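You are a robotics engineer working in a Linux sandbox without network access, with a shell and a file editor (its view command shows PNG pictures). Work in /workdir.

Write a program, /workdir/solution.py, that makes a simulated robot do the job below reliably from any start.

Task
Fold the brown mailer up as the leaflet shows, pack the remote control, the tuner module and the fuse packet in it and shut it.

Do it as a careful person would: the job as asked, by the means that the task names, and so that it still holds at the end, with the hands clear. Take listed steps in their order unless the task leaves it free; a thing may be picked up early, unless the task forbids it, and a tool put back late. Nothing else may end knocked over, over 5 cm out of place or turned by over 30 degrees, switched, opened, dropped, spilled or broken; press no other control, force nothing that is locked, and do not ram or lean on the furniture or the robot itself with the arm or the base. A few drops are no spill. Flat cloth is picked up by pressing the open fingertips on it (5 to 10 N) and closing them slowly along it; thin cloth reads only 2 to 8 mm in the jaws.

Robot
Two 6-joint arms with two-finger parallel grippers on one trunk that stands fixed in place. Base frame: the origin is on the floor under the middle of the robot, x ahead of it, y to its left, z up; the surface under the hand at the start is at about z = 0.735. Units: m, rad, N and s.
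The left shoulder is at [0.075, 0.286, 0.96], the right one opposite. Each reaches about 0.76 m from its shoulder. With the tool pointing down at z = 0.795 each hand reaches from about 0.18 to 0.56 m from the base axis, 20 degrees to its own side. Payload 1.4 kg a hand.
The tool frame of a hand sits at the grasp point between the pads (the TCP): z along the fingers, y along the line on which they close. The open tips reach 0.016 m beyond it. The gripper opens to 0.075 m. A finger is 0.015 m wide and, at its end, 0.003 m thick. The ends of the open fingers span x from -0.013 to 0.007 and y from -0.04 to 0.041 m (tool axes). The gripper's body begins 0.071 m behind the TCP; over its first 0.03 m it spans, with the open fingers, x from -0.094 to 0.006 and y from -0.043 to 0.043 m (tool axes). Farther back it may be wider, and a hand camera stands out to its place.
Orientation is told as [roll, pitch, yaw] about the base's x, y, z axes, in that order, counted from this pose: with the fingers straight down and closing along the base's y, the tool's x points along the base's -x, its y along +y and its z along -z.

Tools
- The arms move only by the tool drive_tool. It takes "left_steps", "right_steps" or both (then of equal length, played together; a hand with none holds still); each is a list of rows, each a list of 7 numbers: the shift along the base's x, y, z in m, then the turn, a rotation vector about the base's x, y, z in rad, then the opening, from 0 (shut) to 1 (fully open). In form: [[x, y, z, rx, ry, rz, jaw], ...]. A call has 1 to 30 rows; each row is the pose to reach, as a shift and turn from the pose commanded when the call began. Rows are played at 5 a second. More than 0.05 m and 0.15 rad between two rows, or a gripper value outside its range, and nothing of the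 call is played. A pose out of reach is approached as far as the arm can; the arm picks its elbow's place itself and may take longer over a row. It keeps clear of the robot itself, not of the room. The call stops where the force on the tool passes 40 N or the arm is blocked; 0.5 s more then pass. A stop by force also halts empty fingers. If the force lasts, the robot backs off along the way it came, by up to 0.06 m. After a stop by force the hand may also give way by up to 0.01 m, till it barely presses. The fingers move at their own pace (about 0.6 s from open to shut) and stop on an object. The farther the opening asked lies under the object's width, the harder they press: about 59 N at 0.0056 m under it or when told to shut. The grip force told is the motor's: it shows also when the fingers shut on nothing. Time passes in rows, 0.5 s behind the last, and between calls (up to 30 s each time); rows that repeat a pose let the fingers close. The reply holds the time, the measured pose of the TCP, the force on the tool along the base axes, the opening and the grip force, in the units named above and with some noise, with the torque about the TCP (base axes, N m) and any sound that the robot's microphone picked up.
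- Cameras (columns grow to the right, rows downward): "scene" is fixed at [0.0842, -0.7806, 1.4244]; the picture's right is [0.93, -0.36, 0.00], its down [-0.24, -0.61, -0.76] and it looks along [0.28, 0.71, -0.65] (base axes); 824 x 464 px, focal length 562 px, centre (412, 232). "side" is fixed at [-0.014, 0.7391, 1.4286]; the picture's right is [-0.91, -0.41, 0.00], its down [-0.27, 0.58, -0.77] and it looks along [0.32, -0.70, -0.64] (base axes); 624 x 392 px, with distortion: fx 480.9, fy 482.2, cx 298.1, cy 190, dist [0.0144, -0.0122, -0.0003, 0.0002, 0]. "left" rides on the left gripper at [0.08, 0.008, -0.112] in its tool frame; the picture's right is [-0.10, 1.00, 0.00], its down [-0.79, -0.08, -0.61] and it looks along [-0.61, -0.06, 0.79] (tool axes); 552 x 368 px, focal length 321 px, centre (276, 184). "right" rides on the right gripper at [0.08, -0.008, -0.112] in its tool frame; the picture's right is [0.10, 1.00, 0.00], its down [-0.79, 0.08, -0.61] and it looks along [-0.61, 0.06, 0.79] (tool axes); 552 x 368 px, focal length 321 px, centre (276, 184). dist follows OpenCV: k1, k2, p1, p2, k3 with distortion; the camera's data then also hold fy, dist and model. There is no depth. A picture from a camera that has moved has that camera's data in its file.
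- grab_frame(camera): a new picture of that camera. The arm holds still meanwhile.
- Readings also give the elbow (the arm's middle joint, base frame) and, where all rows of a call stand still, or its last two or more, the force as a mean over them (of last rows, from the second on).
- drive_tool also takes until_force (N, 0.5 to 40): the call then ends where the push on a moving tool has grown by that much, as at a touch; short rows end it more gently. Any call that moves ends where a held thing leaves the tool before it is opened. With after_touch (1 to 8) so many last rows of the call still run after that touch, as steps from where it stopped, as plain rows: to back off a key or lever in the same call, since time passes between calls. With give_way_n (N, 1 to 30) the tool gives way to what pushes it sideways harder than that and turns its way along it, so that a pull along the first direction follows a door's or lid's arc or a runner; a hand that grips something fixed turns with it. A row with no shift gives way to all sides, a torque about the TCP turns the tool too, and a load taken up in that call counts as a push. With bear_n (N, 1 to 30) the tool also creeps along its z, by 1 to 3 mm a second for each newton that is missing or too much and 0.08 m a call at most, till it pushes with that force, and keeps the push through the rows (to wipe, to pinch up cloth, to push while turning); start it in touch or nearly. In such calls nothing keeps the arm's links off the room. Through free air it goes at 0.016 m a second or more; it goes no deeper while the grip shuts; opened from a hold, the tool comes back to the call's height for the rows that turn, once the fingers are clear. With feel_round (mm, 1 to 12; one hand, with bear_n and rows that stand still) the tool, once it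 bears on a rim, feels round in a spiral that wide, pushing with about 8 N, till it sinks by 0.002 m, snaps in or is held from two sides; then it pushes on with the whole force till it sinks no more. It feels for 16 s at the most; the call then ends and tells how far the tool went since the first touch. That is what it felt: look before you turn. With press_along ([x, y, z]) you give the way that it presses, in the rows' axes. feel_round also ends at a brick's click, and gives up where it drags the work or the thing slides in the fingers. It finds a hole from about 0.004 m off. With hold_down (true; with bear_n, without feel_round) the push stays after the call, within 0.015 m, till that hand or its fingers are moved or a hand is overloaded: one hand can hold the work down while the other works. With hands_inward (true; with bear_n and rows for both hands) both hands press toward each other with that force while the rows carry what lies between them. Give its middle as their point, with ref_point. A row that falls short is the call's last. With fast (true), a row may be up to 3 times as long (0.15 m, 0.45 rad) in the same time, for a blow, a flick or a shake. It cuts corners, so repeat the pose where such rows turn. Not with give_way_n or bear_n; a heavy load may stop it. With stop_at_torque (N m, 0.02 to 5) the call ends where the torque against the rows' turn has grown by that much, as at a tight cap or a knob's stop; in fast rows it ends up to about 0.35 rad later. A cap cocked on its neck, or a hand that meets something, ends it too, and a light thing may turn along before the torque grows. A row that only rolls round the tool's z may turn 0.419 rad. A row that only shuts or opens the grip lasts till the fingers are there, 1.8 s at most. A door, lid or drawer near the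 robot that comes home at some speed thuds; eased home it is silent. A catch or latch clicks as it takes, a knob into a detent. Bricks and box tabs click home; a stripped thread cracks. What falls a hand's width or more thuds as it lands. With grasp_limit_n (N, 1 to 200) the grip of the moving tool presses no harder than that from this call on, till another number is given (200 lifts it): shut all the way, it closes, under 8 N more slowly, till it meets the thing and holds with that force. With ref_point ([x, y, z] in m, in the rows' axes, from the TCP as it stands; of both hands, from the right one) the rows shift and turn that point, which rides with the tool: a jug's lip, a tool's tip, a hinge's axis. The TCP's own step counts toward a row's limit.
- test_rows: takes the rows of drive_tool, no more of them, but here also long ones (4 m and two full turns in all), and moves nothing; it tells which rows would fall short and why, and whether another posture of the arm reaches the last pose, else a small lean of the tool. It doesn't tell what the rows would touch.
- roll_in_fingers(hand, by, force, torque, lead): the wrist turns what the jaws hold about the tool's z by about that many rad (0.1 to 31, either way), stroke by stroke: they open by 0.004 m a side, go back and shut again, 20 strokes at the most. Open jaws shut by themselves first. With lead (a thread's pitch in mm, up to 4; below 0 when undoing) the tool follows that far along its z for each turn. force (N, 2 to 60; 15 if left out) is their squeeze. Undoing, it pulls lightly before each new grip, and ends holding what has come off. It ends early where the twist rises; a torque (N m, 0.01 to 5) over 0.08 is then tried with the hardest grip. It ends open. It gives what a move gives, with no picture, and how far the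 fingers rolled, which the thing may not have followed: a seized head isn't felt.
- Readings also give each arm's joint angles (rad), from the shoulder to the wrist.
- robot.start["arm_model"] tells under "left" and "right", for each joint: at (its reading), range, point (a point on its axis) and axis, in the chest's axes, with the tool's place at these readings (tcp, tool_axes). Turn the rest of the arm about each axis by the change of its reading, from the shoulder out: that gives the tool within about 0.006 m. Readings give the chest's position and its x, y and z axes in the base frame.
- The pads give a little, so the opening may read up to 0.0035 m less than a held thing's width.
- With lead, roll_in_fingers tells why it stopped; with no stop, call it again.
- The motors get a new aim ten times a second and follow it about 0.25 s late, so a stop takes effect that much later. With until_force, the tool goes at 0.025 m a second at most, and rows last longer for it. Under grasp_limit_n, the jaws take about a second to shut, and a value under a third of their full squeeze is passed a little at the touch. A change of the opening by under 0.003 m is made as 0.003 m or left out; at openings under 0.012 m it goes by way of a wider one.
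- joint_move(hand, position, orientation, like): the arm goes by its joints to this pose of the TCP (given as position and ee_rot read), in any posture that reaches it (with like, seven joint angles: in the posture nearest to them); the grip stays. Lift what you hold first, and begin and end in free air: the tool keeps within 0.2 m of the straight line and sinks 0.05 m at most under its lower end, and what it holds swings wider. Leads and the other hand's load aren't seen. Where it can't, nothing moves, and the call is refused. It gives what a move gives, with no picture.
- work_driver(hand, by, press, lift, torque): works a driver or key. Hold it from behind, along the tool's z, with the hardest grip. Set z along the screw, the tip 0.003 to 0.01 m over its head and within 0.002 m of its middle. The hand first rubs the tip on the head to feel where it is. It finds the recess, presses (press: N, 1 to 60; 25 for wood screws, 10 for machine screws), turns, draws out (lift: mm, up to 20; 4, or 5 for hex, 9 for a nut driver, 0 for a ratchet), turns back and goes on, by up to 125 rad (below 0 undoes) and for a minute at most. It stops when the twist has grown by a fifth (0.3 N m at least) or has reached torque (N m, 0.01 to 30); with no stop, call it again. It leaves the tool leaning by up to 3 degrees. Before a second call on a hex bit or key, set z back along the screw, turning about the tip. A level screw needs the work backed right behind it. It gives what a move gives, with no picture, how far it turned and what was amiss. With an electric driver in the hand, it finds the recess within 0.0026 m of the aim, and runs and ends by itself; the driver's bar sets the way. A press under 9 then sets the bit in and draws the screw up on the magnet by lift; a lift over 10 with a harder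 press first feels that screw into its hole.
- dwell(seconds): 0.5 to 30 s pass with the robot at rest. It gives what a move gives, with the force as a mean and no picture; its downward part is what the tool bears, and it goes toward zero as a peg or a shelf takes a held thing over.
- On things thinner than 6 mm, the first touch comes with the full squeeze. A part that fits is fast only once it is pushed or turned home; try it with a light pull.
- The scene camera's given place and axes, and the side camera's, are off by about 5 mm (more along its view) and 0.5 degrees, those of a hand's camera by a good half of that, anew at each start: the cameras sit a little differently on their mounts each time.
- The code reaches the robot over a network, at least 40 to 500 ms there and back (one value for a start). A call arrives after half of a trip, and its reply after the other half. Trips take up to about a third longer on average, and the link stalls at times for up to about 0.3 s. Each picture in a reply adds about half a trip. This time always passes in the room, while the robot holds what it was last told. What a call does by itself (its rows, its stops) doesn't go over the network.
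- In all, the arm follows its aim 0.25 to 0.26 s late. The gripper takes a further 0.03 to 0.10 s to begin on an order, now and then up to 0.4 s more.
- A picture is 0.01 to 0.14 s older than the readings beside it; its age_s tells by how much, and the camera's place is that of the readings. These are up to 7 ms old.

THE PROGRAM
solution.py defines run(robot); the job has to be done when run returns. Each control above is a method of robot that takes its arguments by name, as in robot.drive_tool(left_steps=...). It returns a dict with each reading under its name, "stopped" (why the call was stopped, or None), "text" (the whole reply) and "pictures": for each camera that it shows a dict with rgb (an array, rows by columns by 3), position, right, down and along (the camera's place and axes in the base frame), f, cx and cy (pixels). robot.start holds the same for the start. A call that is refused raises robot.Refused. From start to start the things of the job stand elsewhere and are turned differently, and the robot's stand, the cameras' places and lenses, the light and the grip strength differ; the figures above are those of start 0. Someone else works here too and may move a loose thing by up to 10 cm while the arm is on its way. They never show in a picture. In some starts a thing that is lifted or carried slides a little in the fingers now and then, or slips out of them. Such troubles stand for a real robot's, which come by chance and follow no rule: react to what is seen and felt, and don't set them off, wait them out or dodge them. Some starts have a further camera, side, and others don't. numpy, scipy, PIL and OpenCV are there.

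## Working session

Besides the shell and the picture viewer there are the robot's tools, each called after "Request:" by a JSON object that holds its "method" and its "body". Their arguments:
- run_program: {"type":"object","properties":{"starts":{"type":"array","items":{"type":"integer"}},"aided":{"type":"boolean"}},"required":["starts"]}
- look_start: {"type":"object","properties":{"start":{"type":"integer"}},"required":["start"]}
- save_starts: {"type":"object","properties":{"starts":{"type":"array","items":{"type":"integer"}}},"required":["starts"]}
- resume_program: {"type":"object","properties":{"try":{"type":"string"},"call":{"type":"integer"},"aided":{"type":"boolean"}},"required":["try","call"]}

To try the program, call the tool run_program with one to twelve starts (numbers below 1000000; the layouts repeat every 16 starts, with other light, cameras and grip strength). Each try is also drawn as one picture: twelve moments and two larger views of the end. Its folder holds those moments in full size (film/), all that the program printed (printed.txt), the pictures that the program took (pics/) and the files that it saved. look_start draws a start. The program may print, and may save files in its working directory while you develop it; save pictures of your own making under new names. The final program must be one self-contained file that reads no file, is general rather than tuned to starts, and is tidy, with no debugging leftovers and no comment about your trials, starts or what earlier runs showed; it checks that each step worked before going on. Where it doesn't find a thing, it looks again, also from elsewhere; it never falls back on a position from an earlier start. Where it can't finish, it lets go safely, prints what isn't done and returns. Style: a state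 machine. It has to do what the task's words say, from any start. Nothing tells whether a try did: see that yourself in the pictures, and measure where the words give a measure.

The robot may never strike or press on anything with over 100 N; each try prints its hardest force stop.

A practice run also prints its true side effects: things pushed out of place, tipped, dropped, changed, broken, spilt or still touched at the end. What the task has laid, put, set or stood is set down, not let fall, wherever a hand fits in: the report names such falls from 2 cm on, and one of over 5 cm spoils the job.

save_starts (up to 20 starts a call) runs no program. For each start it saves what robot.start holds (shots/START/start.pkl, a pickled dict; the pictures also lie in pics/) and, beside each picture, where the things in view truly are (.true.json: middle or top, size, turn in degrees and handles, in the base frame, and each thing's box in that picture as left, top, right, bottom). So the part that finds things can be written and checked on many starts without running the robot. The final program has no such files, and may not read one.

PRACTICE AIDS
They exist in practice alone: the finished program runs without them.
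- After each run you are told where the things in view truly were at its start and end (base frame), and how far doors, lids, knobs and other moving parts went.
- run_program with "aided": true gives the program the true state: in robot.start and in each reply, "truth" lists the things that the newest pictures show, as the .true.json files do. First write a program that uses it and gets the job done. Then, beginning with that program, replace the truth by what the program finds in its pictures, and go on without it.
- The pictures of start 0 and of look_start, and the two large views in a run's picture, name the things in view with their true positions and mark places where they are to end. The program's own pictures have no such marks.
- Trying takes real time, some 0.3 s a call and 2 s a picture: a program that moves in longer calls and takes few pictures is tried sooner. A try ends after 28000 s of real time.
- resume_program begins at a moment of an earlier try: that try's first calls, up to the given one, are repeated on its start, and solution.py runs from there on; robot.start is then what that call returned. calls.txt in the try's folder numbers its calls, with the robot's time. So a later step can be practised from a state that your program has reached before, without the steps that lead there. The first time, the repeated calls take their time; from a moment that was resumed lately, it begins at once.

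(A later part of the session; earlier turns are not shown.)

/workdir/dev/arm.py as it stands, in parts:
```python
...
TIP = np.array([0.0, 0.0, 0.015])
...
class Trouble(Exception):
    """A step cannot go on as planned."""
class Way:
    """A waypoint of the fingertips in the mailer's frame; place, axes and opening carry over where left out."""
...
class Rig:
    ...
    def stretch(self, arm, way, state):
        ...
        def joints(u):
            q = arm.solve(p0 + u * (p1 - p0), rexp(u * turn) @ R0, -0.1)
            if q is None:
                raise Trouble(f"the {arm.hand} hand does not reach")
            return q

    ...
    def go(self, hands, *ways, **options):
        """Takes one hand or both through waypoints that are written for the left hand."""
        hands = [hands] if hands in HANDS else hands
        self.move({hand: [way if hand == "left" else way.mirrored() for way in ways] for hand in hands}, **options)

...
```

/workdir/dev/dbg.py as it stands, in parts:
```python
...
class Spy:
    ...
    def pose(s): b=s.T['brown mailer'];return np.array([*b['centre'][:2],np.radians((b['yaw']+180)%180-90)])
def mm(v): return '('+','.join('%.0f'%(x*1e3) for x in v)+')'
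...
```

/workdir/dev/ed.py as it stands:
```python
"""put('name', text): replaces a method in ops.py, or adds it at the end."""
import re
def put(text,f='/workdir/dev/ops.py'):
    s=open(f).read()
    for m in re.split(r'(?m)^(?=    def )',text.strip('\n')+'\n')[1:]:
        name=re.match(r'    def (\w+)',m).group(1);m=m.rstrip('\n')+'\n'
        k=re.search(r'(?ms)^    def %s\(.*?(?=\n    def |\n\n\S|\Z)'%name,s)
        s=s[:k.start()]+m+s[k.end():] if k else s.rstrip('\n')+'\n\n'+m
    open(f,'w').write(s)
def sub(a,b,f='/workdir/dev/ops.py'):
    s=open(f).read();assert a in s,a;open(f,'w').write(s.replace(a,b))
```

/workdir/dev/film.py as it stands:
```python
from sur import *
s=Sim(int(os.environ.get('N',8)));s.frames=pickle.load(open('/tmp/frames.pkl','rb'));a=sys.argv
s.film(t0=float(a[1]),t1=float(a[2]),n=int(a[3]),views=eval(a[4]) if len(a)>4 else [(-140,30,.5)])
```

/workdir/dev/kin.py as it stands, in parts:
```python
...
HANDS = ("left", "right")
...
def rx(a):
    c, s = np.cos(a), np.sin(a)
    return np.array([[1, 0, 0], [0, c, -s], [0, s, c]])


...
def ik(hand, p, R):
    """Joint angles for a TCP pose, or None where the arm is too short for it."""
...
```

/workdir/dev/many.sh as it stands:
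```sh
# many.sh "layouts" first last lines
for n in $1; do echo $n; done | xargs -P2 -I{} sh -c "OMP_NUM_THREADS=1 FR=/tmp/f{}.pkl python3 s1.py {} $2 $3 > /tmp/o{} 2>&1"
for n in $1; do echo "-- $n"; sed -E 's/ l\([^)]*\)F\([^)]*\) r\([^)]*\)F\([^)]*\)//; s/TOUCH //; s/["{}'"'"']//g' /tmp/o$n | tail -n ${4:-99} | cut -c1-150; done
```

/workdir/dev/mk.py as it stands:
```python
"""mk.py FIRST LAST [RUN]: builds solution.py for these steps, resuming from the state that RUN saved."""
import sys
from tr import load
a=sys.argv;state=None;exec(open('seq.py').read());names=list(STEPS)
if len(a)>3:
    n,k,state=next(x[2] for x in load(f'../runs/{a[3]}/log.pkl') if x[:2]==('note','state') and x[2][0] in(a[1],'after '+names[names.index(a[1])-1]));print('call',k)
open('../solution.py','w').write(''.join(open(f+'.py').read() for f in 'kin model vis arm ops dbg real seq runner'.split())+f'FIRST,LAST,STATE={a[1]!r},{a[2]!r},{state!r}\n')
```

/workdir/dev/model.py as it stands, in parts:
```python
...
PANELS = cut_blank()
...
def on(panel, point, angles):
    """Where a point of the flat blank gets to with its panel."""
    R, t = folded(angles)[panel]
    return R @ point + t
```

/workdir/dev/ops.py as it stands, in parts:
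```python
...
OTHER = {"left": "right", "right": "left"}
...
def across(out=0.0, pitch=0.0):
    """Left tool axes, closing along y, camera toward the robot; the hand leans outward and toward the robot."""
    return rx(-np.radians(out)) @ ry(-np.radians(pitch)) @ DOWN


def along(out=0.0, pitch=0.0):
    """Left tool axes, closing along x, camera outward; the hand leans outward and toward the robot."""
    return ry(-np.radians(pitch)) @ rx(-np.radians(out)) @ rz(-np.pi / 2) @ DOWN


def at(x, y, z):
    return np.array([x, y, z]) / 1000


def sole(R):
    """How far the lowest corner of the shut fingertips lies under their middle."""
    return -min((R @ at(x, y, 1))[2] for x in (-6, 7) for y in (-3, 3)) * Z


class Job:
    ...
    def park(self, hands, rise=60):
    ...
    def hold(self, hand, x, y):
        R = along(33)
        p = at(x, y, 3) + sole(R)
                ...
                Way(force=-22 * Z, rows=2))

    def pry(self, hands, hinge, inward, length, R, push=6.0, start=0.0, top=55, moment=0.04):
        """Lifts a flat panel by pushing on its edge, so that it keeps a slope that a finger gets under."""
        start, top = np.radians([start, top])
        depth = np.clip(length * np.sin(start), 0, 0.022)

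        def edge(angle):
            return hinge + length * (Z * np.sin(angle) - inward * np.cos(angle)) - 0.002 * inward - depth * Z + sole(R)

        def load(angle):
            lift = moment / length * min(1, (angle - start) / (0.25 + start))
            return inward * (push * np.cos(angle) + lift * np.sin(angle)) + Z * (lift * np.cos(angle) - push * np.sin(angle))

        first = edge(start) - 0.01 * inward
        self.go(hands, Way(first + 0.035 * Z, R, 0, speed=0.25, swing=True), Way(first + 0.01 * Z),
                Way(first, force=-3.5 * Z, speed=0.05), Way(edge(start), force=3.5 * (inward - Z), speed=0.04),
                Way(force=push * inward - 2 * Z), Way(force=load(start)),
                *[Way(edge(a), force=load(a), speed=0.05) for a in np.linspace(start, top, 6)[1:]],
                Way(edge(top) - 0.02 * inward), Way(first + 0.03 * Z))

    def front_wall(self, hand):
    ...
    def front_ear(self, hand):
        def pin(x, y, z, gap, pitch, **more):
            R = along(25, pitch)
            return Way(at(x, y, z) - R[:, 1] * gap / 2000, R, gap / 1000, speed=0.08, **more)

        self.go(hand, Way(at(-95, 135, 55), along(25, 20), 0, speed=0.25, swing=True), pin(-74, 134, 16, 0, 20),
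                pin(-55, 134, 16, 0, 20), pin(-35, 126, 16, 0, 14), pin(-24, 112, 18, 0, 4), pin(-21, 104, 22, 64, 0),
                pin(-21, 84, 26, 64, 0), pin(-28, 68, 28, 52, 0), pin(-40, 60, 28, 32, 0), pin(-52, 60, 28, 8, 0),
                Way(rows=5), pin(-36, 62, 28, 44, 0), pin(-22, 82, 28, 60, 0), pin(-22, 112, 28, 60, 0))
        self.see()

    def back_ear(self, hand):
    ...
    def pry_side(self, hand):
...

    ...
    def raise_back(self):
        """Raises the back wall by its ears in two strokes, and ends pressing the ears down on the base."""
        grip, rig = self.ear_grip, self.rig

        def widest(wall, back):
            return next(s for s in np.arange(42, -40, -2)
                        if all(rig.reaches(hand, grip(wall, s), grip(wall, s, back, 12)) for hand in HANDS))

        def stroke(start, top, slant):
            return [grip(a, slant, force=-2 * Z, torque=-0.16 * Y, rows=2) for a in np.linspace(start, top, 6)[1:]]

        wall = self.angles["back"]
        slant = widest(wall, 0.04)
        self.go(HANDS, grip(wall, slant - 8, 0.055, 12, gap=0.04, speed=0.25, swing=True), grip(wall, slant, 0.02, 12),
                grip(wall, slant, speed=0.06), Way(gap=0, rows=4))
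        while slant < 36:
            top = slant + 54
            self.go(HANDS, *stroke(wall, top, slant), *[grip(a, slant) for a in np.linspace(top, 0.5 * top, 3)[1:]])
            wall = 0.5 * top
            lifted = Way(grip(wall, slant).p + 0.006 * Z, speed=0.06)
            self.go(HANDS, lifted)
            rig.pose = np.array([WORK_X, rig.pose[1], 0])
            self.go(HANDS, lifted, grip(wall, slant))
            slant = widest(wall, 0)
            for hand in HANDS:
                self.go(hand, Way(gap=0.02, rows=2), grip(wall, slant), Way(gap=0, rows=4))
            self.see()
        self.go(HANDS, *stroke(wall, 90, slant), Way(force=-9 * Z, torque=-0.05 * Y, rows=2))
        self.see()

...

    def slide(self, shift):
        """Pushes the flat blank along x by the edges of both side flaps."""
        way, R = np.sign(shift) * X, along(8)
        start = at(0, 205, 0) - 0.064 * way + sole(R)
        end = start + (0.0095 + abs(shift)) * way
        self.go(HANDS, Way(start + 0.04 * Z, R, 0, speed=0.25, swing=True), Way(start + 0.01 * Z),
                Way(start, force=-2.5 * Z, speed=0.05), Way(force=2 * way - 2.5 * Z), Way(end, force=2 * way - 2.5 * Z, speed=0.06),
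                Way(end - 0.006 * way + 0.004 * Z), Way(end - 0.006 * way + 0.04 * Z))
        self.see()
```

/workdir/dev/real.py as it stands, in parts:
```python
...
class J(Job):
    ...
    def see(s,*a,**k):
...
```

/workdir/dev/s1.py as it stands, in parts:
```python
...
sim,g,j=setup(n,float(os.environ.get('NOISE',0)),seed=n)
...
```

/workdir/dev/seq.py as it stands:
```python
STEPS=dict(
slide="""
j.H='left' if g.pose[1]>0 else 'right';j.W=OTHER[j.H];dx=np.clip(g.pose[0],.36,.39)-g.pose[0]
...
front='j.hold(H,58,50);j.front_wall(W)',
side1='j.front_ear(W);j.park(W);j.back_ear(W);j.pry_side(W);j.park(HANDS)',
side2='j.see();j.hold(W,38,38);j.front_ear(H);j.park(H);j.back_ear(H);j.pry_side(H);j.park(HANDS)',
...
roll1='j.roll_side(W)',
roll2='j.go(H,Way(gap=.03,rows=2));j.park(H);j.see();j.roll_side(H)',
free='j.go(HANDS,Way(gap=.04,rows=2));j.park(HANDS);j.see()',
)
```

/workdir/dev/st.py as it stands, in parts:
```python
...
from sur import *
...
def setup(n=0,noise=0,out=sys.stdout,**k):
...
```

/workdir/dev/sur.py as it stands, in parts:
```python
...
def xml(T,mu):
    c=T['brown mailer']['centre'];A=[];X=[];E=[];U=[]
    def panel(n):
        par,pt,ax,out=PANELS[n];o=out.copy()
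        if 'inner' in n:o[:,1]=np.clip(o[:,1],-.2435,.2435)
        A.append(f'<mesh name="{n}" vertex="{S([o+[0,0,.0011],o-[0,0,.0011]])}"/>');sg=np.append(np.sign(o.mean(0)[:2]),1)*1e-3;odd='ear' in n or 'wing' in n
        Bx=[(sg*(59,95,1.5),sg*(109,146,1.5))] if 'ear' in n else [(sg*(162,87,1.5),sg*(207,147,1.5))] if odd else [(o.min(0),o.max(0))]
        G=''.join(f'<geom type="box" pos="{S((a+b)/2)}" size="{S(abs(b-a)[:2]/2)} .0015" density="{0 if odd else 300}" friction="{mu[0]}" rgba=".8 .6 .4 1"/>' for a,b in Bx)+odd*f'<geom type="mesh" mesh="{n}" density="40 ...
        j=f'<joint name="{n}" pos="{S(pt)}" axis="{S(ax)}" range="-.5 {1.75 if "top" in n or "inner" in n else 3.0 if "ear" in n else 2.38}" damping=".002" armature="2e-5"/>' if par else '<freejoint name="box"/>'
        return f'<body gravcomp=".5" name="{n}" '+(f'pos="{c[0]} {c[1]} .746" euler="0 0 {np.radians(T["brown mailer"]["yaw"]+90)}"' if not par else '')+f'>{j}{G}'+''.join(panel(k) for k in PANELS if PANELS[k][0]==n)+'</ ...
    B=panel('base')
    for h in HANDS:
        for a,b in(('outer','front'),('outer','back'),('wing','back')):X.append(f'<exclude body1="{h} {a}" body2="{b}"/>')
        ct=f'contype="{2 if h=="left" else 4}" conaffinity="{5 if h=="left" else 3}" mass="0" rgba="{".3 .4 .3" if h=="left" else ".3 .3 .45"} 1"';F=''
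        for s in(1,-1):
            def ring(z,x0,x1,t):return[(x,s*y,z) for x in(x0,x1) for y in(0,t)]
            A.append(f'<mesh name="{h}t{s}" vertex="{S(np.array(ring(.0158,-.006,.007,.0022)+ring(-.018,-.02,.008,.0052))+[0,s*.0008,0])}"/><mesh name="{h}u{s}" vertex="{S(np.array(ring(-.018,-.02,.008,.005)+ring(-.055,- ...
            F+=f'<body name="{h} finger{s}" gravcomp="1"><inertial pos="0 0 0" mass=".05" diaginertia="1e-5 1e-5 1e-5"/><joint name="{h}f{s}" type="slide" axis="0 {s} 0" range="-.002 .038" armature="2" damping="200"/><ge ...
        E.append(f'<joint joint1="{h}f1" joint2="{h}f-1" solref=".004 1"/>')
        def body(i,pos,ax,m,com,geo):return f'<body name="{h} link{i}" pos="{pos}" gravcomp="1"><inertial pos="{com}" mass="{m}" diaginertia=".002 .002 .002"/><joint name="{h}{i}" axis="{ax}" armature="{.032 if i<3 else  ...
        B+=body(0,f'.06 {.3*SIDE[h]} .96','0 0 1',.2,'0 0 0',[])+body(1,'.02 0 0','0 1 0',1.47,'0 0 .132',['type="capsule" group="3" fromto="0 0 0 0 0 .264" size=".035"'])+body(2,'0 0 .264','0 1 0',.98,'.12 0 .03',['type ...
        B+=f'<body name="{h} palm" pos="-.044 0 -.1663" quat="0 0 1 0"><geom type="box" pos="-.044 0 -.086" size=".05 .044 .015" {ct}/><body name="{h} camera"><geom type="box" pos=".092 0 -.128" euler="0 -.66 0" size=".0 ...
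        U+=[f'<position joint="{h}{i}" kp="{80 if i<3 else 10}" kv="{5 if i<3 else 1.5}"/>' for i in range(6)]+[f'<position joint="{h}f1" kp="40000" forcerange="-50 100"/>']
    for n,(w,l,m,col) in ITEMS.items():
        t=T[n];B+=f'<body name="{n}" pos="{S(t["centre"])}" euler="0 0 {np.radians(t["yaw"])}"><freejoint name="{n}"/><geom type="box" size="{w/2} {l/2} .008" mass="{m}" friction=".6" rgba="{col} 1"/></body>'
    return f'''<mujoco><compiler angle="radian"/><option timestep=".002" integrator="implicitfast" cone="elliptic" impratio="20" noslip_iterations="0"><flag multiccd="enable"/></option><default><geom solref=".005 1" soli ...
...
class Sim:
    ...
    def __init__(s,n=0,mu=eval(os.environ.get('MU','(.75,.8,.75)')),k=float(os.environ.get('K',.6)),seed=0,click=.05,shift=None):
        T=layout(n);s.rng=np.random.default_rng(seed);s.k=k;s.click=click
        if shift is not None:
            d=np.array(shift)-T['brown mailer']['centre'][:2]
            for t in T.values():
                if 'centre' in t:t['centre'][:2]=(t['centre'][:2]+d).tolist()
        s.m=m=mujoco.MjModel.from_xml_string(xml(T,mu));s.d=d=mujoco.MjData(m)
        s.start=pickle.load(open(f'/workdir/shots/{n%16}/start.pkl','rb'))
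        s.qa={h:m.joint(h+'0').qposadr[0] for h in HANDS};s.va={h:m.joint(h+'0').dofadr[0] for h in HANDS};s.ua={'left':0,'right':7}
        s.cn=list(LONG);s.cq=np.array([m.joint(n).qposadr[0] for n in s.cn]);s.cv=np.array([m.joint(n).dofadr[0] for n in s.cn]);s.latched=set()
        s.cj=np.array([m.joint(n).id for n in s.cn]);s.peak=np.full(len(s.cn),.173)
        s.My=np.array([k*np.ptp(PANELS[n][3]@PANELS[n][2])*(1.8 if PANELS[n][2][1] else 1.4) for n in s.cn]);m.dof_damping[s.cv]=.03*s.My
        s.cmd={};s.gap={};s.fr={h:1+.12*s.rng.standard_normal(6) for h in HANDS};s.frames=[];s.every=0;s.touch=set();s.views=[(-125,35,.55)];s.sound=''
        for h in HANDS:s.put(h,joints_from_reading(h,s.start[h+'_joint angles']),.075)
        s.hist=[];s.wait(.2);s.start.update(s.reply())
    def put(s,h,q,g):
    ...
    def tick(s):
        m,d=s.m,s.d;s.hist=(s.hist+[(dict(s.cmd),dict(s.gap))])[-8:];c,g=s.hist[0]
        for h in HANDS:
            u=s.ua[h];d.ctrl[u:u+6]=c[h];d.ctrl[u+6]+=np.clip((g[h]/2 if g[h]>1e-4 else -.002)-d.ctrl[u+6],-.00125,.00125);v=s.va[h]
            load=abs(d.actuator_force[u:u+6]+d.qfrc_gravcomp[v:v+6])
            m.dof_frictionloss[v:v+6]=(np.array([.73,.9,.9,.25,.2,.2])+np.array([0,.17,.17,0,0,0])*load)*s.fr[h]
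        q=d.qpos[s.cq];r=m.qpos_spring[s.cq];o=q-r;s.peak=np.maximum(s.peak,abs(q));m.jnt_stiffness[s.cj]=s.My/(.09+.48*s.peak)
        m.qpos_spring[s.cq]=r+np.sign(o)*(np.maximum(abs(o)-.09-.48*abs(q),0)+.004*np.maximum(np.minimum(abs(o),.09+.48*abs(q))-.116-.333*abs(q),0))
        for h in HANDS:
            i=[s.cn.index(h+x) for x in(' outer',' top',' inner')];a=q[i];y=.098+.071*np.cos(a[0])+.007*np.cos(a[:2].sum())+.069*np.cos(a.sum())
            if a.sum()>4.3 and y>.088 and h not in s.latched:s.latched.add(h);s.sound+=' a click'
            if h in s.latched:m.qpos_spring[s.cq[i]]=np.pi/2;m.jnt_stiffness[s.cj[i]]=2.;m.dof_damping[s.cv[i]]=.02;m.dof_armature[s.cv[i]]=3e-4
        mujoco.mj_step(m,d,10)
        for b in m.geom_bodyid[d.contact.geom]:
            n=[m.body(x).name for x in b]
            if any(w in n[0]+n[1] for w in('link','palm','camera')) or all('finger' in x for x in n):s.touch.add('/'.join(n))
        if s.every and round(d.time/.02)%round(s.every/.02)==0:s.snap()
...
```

View /workdir/v.png

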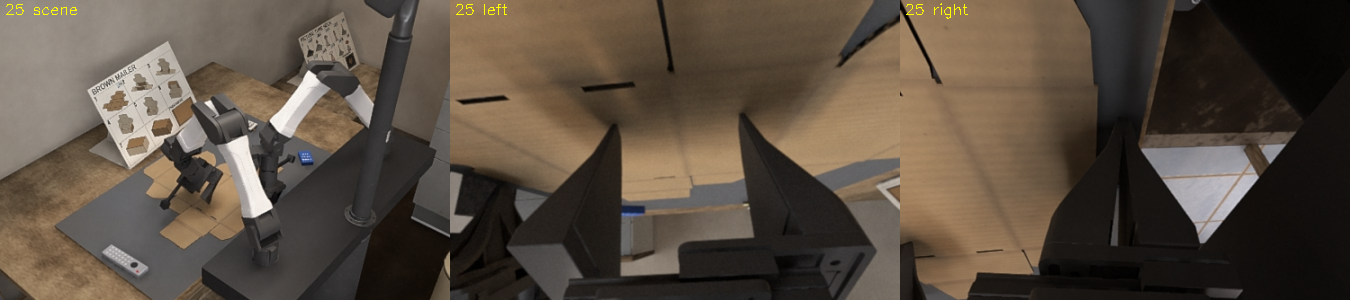

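```bash
cd /workdir/dev && python3 - <<'E'
from ed import *
f='sur.py'
sub("*(1.8 if PANELS[n][2][1] else 1.4) for","*2.4 for",f)
sub("m.jnt_stiffness[s.cj]=s.My/","m.jnt_stiffness[s.cj]=s.My*np.interp(s.peak,[.3,1.2],[1,float(os.environ.get('SOFT',.42))])/",f)
sub("{1.75 if","{2.12 if",f);sub('pos=".092 0 -.128" euler="0 -.66 0" size=".021 .021 .018"','pos=".09 0 -.125" euler="0 -.66 0" size=".015 .015 .015"',f);sub('.08 0 -.14" size=".01"','.08 0 -.125" size=".007"',f)
sub("m.dof_damping[s.cv]=.03*s.My","m.dof_damping[s.cv]=.02*s.My",f)
sub('''Way(first, force=-3.5 * Z, speed=0.05), Way(edge(start), force=3.5 * (inward - Z), speed=0.04),
                Way(force=push * inward - 2 * Z), Way(force=load(start)),''','''Way(first, force=-3 * Z, speed=0.05), Way(edge(start), force=3.5 * inward - 3 * Z, speed=0.04),
                Way(force=5 * inward - 2 * Z, rows=2), Way(force=push * inward - 2 * Z, rows=push // 4), Way(force=load(start)),''')
put('''
    def pinch_front(self, hand):
        """Holds the front wall upright and the mailer down."""
        def grip(wall, rise=0.0, **more):
            return Way(on("front", at(-90, 42, 1.5), {"front": wall}) + rise * Z, along(35, 90 - wall), **more)

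        wall = self.angles["front"]
        self.go(hand, grip(wall - 8, 0.06, gap=0.05, speed=0.25, swing=True), grip(wall), Way(gap=0, rows=4),
                grip(86, rows=2), Way(force=-14 * Z, rows=2))

    def lift_side(self, hand):
        """Creases an outer wall by carrying its inner wall up and part of the way back."""
        def grip(outer, bend, pitch, back=0.0, **more):
            R = across(90 - outer - bend, pitch)
            p = on("left inner", at(-12, 220, 1.5), {"left outer": outer, "left top": 5, "left inner": bend - 5})
            return Way(p - back * R[:, 2], R, **more)

        outer = self.angles[hand + " outer"]
        bend = max(36 - outer, self.angles[hand + " top"] + self.angles[hand + " inner"])
        self.go(hand, grip(outer, bend + 8, 0, 0.05, gap=0.04, speed=0.25, swing=True), grip(outer, bend, 0, 0.032),
                grip(outer, bend, 0, speed=0.08), Way(gap=0, rows=4),
                *[grip(a, b, p, force=rx(np.radians(a)) @ (0, 0, 2)) for a, b, p in np.linspace((outer, bend, 0), (84, 16, 0), 7)[1:]],
                Way(rows=2), grip(60, 22, 0), grip(38, 28, 0), Way(gap=0.04, rows=2), grip(38, 28, 0, 0.045))
        self.see()

    def roll_side(self, hand):
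        """Backs the outer wall with one finger while the other rolls the inner wall over and down."""
        def corner(outer, bend, low, back=0.0, **more):
            top = max(10, bend - 112)
            angles = {"left outer": outer, "left top": top, "left inner": bend - top}
            upper = on("left inner", at(-12, 224, -3), angles)
            span = on("left outer", at(-12, 98 + low, 0), angles) - upper
            R = across(np.degrees(np.arctan2(-span[2], span[1])), 22)
            return Way(upper + span / 2 - back * R[:, 2], R, np.linalg.norm(span), **{"speed": 0.06, "rows": 2, **more})

        start = self.angles[hand + " outer"]
        self.go(hand, corner(start, 122 - start, 56, 0.075, speed=0.2), corner(start, 122 - start, 56),
                corner(62, 70, 56), corner(76, 70, 56), corner(89, 76, 56), corner(89, 96, 54),
                corner(89, 117, 47), corner(89, 138, 38), corner(89, 158, 31),
                Way(at(-12, 94.5, 28), across(0, 22), 0.012, rows=2), Way(gap=0, rows=4))
        self.see()
        self.go(hand, Way(force=-8 * Z))
''')
sub("along(25, pitch)","along(30, pitch)");sub("along(25, 20), 0","along(30, 20), 0")
sub("stroke(wall, 90, slant)","stroke(wall, 87, slant)")
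open('seq.py','w').write('''STEPS=dict(
slide="""
j.H='left' if g.pose[1]>0 else 'right';j.W=OTHER[j.H];dx=np.clip(g.pose[0],.36,.39)-g.pose[0]
if abs(dx)>.008:j.slide(dx);j.park(HANDS);j.see()""",
side1='j.hold(W,40,50);j.back_ear(H);j.pry_side(H);j.park(HANDS);j.see()',
side2='j.hold(H,58,48);j.back_ear(W);j.pry_side(W);j.park(W)',
front='j.front_wall(W)',
fear1='j.pinch_front(W);j.park(H);j.see();j.front_ear(H);j.park(H)',
fear2='j.go(W,Way(gap=.04,rows=2));j.park(W);j.see();j.pinch_front(H);j.see();j.front_ear(W);j.go(H,Way(gap=.04,rows=2));j.park(HANDS)',
back='j.see();j.raise_back();j.go(W,Way(gap=.04,rows=2));j.park(W);j.see()',
roll1='j.lift_side(W);j.roll_side(W)',
roll2='j.go(H,Way(gap=.03,rows=2));j.park(H);j.see();j.lift_side(H);j.roll_side(H)',
free='j.go(HANDS,Way(gap=.04,rows=2));j.park(HANDS);j.see()',
)
''')
E
sh many.sh "8 3" slide free
```

```text
-- 8
17 back_ear (360,5,-0) 0 lbe=21
26 back_ear (360,5,-0) -0 lbe=91
34 pry_side (360,5,-0) 0 lt=26
38 <module> (360,5,-0) 0 
50 back_ear (360,5,-0) -0 rbe=21
59 back_ear (360,5,-0) -0 rbe=91
67 pry_side (360,5,-0) -0 rt=25
77 front_wall (364,3,-0) 2 front=5
83 front_wall (364,3,-0) 2 front=24
93 front_wall (364,3,-0) 2 front=69
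102 <module> (364,3,-0) 2 front=86
111 front_ear (365,3,-0) 2 lfe=93
119 <module> (365,3,-0) 2 front=69
125 <module> (364,2,-0) 2 front=87
135 front_ear (364,3,-0) 2 rfe=93
140 <module> (364,3,-0) 2 front=69
158 raise_back (383,1,0) 0 back=31 lbe=69 rbe=70
162 raise_back (380,1,-0) 1 back=87
167 <module> (380,1,-0) 1 rbe=91
174 !  flap/right palm
177 !  flap/right palm
177 lift_side (381,2,1) 2 ro=30
TROUBLE the right hand does not reach [roll_side:183]
-- 3
17 back_ear (362,100,-0) 0 lbe=24
26 back_ear (362,100,-0) 0 lbe=91
34 pry_side (362,100,-0) 0 lt=28
38 <module> (362,100,-0) 0 
50 back_ear (362,100,-0) 0 rbe=16
58 back_ear (362,100,-0) 0 rbe=91
67 pry_side (362,100,-0) 0 rt=24
77 front_wall (367,98,-0) 2 front=6
83 front_wall (367,98,-0) 2 front=25
93 front_wall (367,98,-0) 3 front=68
102 <module> (367,98,-0) 3 front=86
111 front_ear (368,97,-0) 2 lfe=93
120 <module> (368,97,-0) 2 front=69
125 <module> (367,96,-0) 2 front=86
135 front_ear (367,96,-0) 2 rfe=93
140 <module> (367,96,-0) 2 front=69
158 raise_back (381,95,0) 0 back=27 lbe=70 rbe=69
171 raise_back (380,94,0) 0 back=41
175 raise_back (375,94,0) 2 back=87
180 <module> (374,94,-0) 2 rbe=91
186 !  flap/right palm
189 !  flap/right palm, left palm/left wing
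189 lift_side (376,94,1) 3 ro=31
TROUBLE the right hand does not reach [roll_side:183]
```

```bash
cd /workdir/dev && python3 - <<'E'
from ed import *
sub("*2.4 for","*(2.9 if 'top' in n else 2.4) for",'sur.py')
put('''
    def lift_side(self, hand):
        """Creases an outer wall by carrying its inner wall up and part of the way back."""
        def grip(outer, bend, back=0.0, **more):
            R = across(90 - outer - bend, 22)
            p = on("left inner", at(-14, 220, 1.5), {"left outer": outer, "left top": 5, "left inner": bend - 5})
            return Way(p - back * R[:, 2], R, **more)

        outer = self.angles[hand + " outer"]
        bend = max(36 - outer, self.angles[hand + " top"] + self.angles[hand + " inner"])
        self.go(hand, grip(outer, bend + 8, 0.05, gap=0.04, speed=0.25, swing=True), grip(outer, bend, 0.034),
                grip(outer, bend, speed=0.08), Way(gap=0, rows=4),
                *[grip(a, b, force=rx(np.radians(a)) @ (0, 0, 2)) for a, b in np.linspace((outer, bend), (88, 20), 7)[1:]],
                Way(rows=2), grip(60, 22), grip(38, 28), Way(gap=0.04, rows=2), grip(38, 28, 0.045))
        self.see()
''')
sub('''raise Trouble(f"the {arm.hand} hand does not reach")''','''raise Trouble(f"the {arm.hand} hand does not reach {np.round(p1, 3)}")''','arm.py')
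E
cat > k1.py <<'E'
from st import *
sim,g,j=setup(8)
def corner(outer, bend, low, back=0.0,pitch=22):
    top = max(10, bend - 112)
    angles = {"left outer": outer, "left top": top, "left inner": bend - top}
    upper = on("left inner", at(-12, 224, -3), angles)
    span = on("left outer", at(-12, 98 + low, 0), angles) - upper
    o=np.degrees(np.arctan2(-span[2], span[1]));R = across(o, pitch);p=upper + span / 2 - back * R[:, 2]
    return round(o),mm(p),mm([np.linalg.norm(span)]),[np.degrees(ik('left',p+[.38,y,.746]-R@TIP,R)).round() for y in(-.1,0,.1)]
for a in((30,92,56,.075),(30,92,56),(40,82,56),(62,70,56),(76,70,56),(89,76,56),(89,96,54),(89,117,47),(89,138,38),(89,158,31)):print(a,*corner(*a))
E
python3 k1.py
```

```text
(30, 92, 56, 0.075) 86 (-40,215,61) (57) [array([  -0.,   65.,   57., -202.,  -67.,   79.]), array([  21.,   47.,   47., -104.,  -86.,    9.]), array([ 38.,  69.,   5.,   3., -73., -79.])]
(30, 92, 56) 86 (-12,145,56) (57) [array([ -14.,   65.,   49., -197.,  -54.,   83.]), array([   6.,   63.,   51., -190.,  -73.,   76.]), array([ 25.,  57.,  21., -43., -85., -37.])]
(40, 82, 56) 84 (-12,139,66) (60) [array([ -16.,   59.,   51., -191.,  -52.,   80.]), array([   4.,   56.,   54., -181.,  -71.,   70.]), array([ 23.,  49.,  31., -66., -84., -15.])]
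(62, 70, 56) 71 (-12,115,80) (63) [array([ -22.,   39.,   54., -158.,  -43.,   65.]), array([  -2.,   34.,   57., -144.,  -59.,   49.]), array([ 18.,  32.,  45., -94., -71.,  10.])]
(76, 70, 56) 57 (-12,96,82) (63) [array([ -28.,   27.,   49., -129.,  -30.,   56.]), array([ -10.,   21.,   55., -121.,  -44.,   41.]), array([ 10.,  21.,  49., -95., -56.,  15.])]
(89, 76, 56) 39 (-12,77,77) (61) [array([ -36.,   23.,   37., -102.,  -14.,   50.]), array([ -21.,   15.,   47., -101.,  -24.,   37.]), array([ -1.,  12.,  49., -90., -35.,  18.])]
(89, 96, 54) 26 (-12,75,68) (56) [array([-41.,  26.,  26., -85.,  -3.,  47.]), array([-27.,  16.,  41., -88., -11.,  35.]), array([ -9.,  10.,  47., -85., -20.,  19.])]
(89, 117, 47) 16 (-12,77,55) (49) [array([-44.,  30.,  19., -76.,   4.,  46.]), array([-31.,  19.,  36., -82.,  -2.,  35.]), array([-14.,  12.,  45., -83.,  -9.,  20.])]
(89, 138, 38) 10 (-12,80,43) (41) [array([-46.,  33.,  15., -71.,   9.,  46.]), array([-34.,  22.,  33., -79.,   4.,  35.]), array([-17.,  14.,  44., -83.,  -3.,  20.])]
(89, 158, 31) 5 (-12,86,34) (29) [array([-47.,  36.,  11., -66.,  12.,  46.]), array([-35.,  24.,  31., -76.,   9.,  35.]), array([-19.,  16.,  43., -82.,   3.,  20.])]
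```

```bash
cd /workdir/dev && python3 - <<'E'
from ed import *
put('''
    def roll_side(self, hand):
        """Pushes the outer wall upright and backs it with one finger while the other rolls the inner wall down."""
        def outer(angle, height):
            return on("left outer", at(-12, 98 + height, 0), {"left outer": angle})

        def push(angle, pitch, back=0.0, **more):
            R = across(62, pitch)
            return Way(outer(angle, 58) + 0.003 * R[:, 1] - back * R[:, 2], R, 0, **more)

        def corner(bend, reach, height, slack=0):
            top = max(10, bend - 112)
            upper = on("left inner", at(-12, 176 + reach, -2), {"left outer": 89, "left top": top, "left inner": bend - top})
            span = outer(89, height) + at(0, slack, 0) - upper
            R = across(np.degrees(np.arctan2(-span[2], span[1])), 22)
            return Way(upper + span / 2, R, np.linalg.norm(span), -Y, speed=0.06, rows=2)

        start = self.angles[hand + " outer"]
        self.go(hand, push(start, 8, 0.09), push(start, 8, 0.02), push(start, 8, speed=0.06),
                *[push(a, p, force=-1.5 * Y, speed=0.08) for a, p in np.linspace((start, 8), (87, 18), 5)[1:]],
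                corner(40, 14, 56, 4), corner(56, 48, 56, 2), corner(76, 48, 56), corner(96, 48, 54),
                corner(117, 48, 47), corner(138, 48, 38), corner(158, 48, 31),
                Way(at(-12, 94.5, 28), across(0, 22), 0.012, rows=2), Way(gap=0, rows=4))
        self.see()
        self.go(hand, Way(force=-8 * Z))
''')
E
sh many.sh "8 3" roll1 free
```

```text
-- 8
177 lift_side (380,1,0) 1 ro=41
184 !  right palm/right wing
187 !  right palm/right wing, right inner/right palm
187 roll_side (383,23,-0) -1 lid=-7 lbe=76 ro=77 rt=35 ri=4
188 !  right palm/right wing, right inner/right palm
189 !  right palm/right wing, right inner/right palm
193 !  right inner/right palm
193 <module> (381,26,0) -2 back=45 lid=-0 lbe=91 ro=91
200 !  right inner/right palm
203 !  right inner/right palm
203 lift_side (381,13,-0) -2 lo=18 lt=36 rfe=96 rt=44
210 !  right inner/right palm
213 !  right inner/right palm, left inner/left palm
213 roll_side (382,-12,-0) -5 front=52 back=40 lo=87 lt=46 li=3 rfe=121 rbe=113 ro=104 rt=34
214 !  right inner/right palm, left inner/left palm
216 !  right inner/right palm, left inner/left palm
219 <module> (324,1,44) -3 front=70 back=51 lo=57 lt=37 rfe=93 rbe=91 ro=64 rt=25
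-- 3
190 lift_side (375,94,0) 2 ro=41
197 !  right palm/right wing
200 !  right inner/right palm, right palm/right wing
200 roll_side (377,114,-0) 1 lid=-5 lbe=76 ro=78 rt=34 ri=4
201 !  right inner/right palm, right palm/right wing
202 !  right inner/right palm, right palm/right wing
206 !  right inner/right palm, right palm/right wing
206 <module> (377,115,-0) 1 back=83 lid=3 lbe=91
212 !  right inner/right palm, right palm/right wing
216 !  right inner/right palm, right palm/right wing
216 lift_side (376,118,-0) 1 lo=41
223 !  right inner/right palm, right palm/right wing
226 !  right inner/right palm, left inner/left palm
226 roll_side (381,92,-0) -3 front=55 back=40 lid=-0 lo=91 lt=34 rfe=113 rbe=107 ro=101 rt=38
227 !  right inner/right palm, left inner/left palm
228 !  right inner/right palm, left inner/left palm
232 <module> (325,102,44) -6 front=69 back=50 lo=62 lt=28 rfe=93 rbe=91 ro=60 rt=24
```

```bash
cd /workdir/dev && cp /tmp/f8.pkl /tmp/frames.pkl; python3 film.py 177 183 8 "[(-178,8,.5,[0,-.14,.08])]"
```

```text
(no output)
```

View /workdir/v.png

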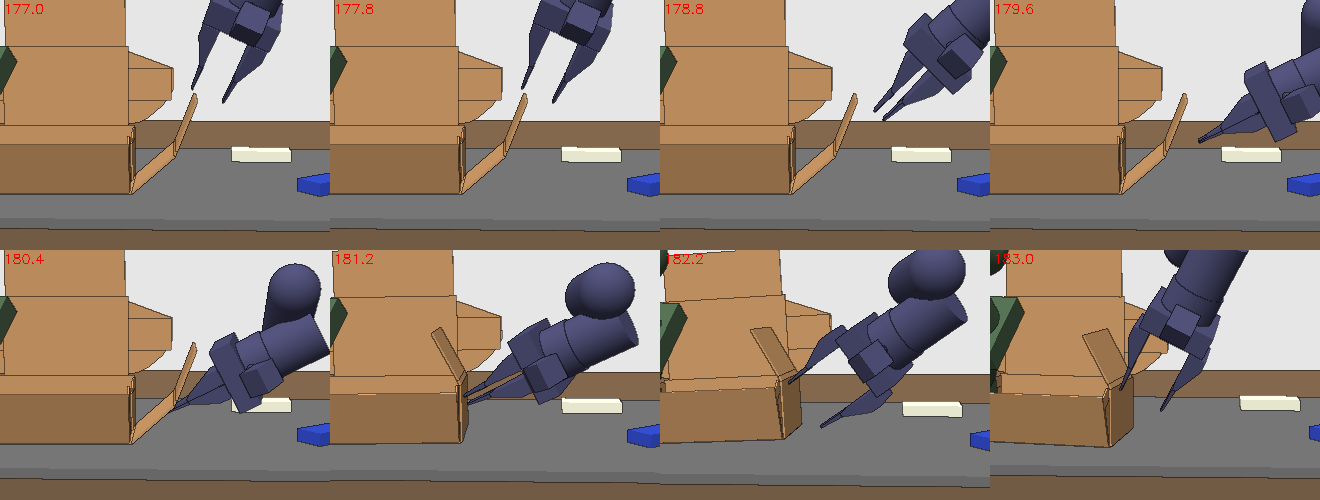

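```bash
cd /workdir/dev && python3 - <<'E'
from ed import *
put('''
    def roll_side(self, hand):
        """Pushes the outer wall upright and backs it with one finger while the other rolls the inner wall down."""
        def corner(outer, bend, height=54, pitch=22, back=0.0):
            top = max(10, bend - 112)
            angles = {"left outer": outer, "left top": top, "left inner": bend - top}
            upper = on("left inner", at(-12, 221, -2), angles)
            span = on("left outer", at(-12, 98 + height, 0), angles) - upper
            gap, R = np.linalg.norm(span), across(min(64, np.degrees(np.arctan2(-span[2], span[1]))), pitch)
            return Way(upper + R[:, 1] * gap / 2 + back * Y, R, gap, -Y * (back == 0), speed=0.06 + 2 * back, rows=2)

        outer, bend = self.angles[hand + " outer"], self.angles[hand + " top"] + self.angles[hand + " inner"]
        self.go(hand, corner(outer, bend, pitch=10, back=0.05), corner(outer, bend, pitch=10, back=0.015),
                corner(outer + 8, bend + 14, pitch=10), corner(62, 64, pitch=15), corner(76, 70), corner(89, 76), corner(89, 96),
                corner(89, 117, 49), corner(89, 138, 41), corner(89, 158, 34),
                Way(at(-12, 94.5, 29), across(0, 22), 0.012, rows=2), Way(gap=0, rows=4))
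        self.see()
        self.go(hand, Way(force=-8 * Z))
''')
sub("grip(38, 28, 0.045))","grip(38, 28, 0.055), Way(at(-30, 240, 135)))")
E
sh many.sh "8 3" roll1 free
```

```text
-- 8
178 lift_side (380,1,0) 1 ro=41
188 roll_side (380,1,-0) 1 rfe=90 ro=89 rt=53 ri=124
189 !  sound: a click
194 <module> (380,2,-0) 1 lbe=91 rt=71 ri=106
201 !  arms: (5, 30), left link3/right link3
205 !  arms: (10, 1), left link3/right link3
205 lift_side (380,2,-0) 1 front=66 lo=41
215 !  sound: a click
215 roll_side (380,2,-0) 1 lfe=89 lo=89 lt=73 li=105 rt=73
220 <module> (370,0,-0) 2 back=82 li=87 ri=87
-- 3
191 lift_side (375,94,0) 2 ro=41
200 !  sound: a click
200 roll_side (375,94,0) 2 rfe=90 ro=89 rt=69 ri=106
206 <module> (375,94,-0) 2 lbe=91
213 !  arms: (-3, 30)
217 !  arms: (-7, 1)
217 lift_side (375,95,-0) 2 front=66 lo=40 rt=72
227 !  sound: a click
227 roll_side (375,95,-0) 2 lfe=90 lo=89 lt=73 li=106
233 <module> (372,95,-0) 3 back=82 li=87 ri=87
```

```bash
cd /workdir/dev && python3 - <<'E'
from ed import *
sub("(88, 20), 7)","(82, 8), 7)");sub("grip(60, 22), grip(38, 28), Way(gap=0.04, rows=2), grip(38, 28, 0.055)","grip(60, 18), grip(36, 24), Way(gap=0.04, rows=2), grip(36, 24, 0.055)")
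E
sh many.sh "8 3" roll1 free; sh many.sh "0 10" slide front;cp /tmp/f0.pkl /tmp/frames.pkl; python3 tl.py 5 10 .5
```

```text
-- 8
178 lift_side (380,1,0) 1 ro=37 rt=19
187 !  sound: a click
187 roll_side (380,2,0) 1 rfe=90 ro=89 rt=69 ri=106
193 <module> (380,2,-0) 1 lbe=91
204 lift_side (380,2,-0) 1 front=66 lo=37 lt=20 rt=72
214 !  sound: a click
214 roll_side (380,2,-0) 1 lfe=89 lo=89 lt=73 li=105
220 <module> (369,1,-0) 2 back=82 li=87 ri=87
-- 3
190 lift_side (375,94,0) 2 ro=38 rt=14
200 !  sound: a click
200 roll_side (375,94,0) 2 rfe=90 ro=89 rt=69 ri=106
206 <module> (375,95,-0) 2 lbe=91
216 lift_side (375,96,-0) 2 front=66 lo=37 lt=20 rt=72
226 !  sound: a click
226 roll_side (375,96,-0) 2 lfe=90 lo=89 lt=73 li=106
232 <module> (371,95,-0) 2 back=82 li=87 ri=87
-- 0
10 slide (324,-20,-0) 0 
14 <module> (324,-20,-0) 0 
26 back_ear (324,-20,-0) 0 rbe=20
34 back_ear (324,-20,-0) 0 rbe=90
43 pry_side (324,-20,-0) 0 ri=33
47 <module> (324,-20,-0) 0 
59 back_ear (324,-20,-0) 0 lbe=21
67 back_ear (324,-20,-0) 0 lbe=91
76 pry_side (324,-20,-0) 0 li=32
86 !  left-body: (-18, 8)
86 front_wall (327,-18,-0) -2 
91 !  left-body: (-17, 22)
91 front_wall (329,-17,-0) -3 
96 !  left-body: (-13, 21)
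96 front_wall (333,-16,-0) -5 
101 !  left-body: (-8, 22)
101 front_wall (337,-15,-0) -7 
106 !  left-body: (-3, 22)
106 front_wall (341,-13,-0) -10 
112 !  left-body: (3, 23)
112 front_wall (344,-13,-0) -11 
117 !  left-body: (6, 23)
117 front_wall (348,-12,-0) -13 front=10
124 !  left-body: (11, 1)
128 front_wall (348,-12,-0) -13 front=69
-- 10
11 slide (394,-34,-0) 0 
15 <module> (394,-34,-0) 0 
27 back_ear (394,-34,-0) 0 rbe=19
35 back_ear (394,-34,-0) 0 rbe=91
44 pry_side (394,-34,-0) 0 ri=31
48 <module> (394,-34,-0) 0 
60 back_ear (394,-34,-0) 0 lbe=17
69 back_ear (394,-34,-0) 0 lbe=92
77 pry_side (394,-34,-0) 0 li=33
88 front_wall (402,-31,-0) -4 front=10
94 front_wall (402,-31,-0) -4 front=34
103 front_wall (402,-31,-0) -4 front=68
5.0 317,-20,-0 0,-0,0 L(-30,200,129|75) R(-31,-199,127|75)
5.6 317,-20,-0 0,-0,0 L(-31,201,127|64) R(-32,-200,125|64)
6.2 317,-20,-0 -0,-0,0 L(-43,201,94|43) R(-42,-201,93|43)
6.8 317,-20,-0 0,-0,0 L(-57,204,57|11) R(-57,-204,57|11)
7.4 317,-20,-0 -0,-0,0 L(-65,206,20|-4) R(-65,-206,20|-4)
8.0 317,-20,-0 -0,-0,0 L(-66,207,2|-4) R(-66,-207,2|-4)
8.6 317,-20,-0 0,-0,0
9.2 317,-20,-0 -0,-0,-0 L(-59,208,2|-4) R(-59,-207,2|-4)
9.8 324,-20,-0 -0,-0,0 L(-30,200,41|-4) R(-30,-199,41|-4)
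```

```bash
cd /workdir/dev && python3 - <<'E'
from ed import *
put('''
    def slide(self, shift):
        """Pushes the flat blank along x by the edges of both side flaps."""
        way, R = np.sign(shift) * X, along(8, -14 * np.sign(shift))
        start = at(0, 205, 0) - 0.064 * way + sole(R)
        end = start + (0.0095 + abs(shift)) * way
        self.go(HANDS, Way(start + 0.04 * Z, R, 0, speed=0.25, swing=True), Way(start + 0.01 * Z),
                Way(start, force=-2.5 * Z, speed=0.05), Way(force=2.5 * (way - Z)), Way(end, force=2.5 * (way - Z), speed=0.05),
                Way(force=2.5 * (way - Z), rows=2), Way(end - 0.01 * way + 0.004 * Z), Way(end - 0.01 * way + 0.04 * Z))
''')
E
sh many.sh "0 10 6 1" slide slide; python3 mk.py slide free
```

```text
-- 0
14 <module> (362,-18,-0) 1 
-- 10
16 <module> (389,-34,-0) 0 
-- 6
14 <module> (369,-48,-0) -2 
-- 1
15 <module> (391,-105,-0) -0 
```

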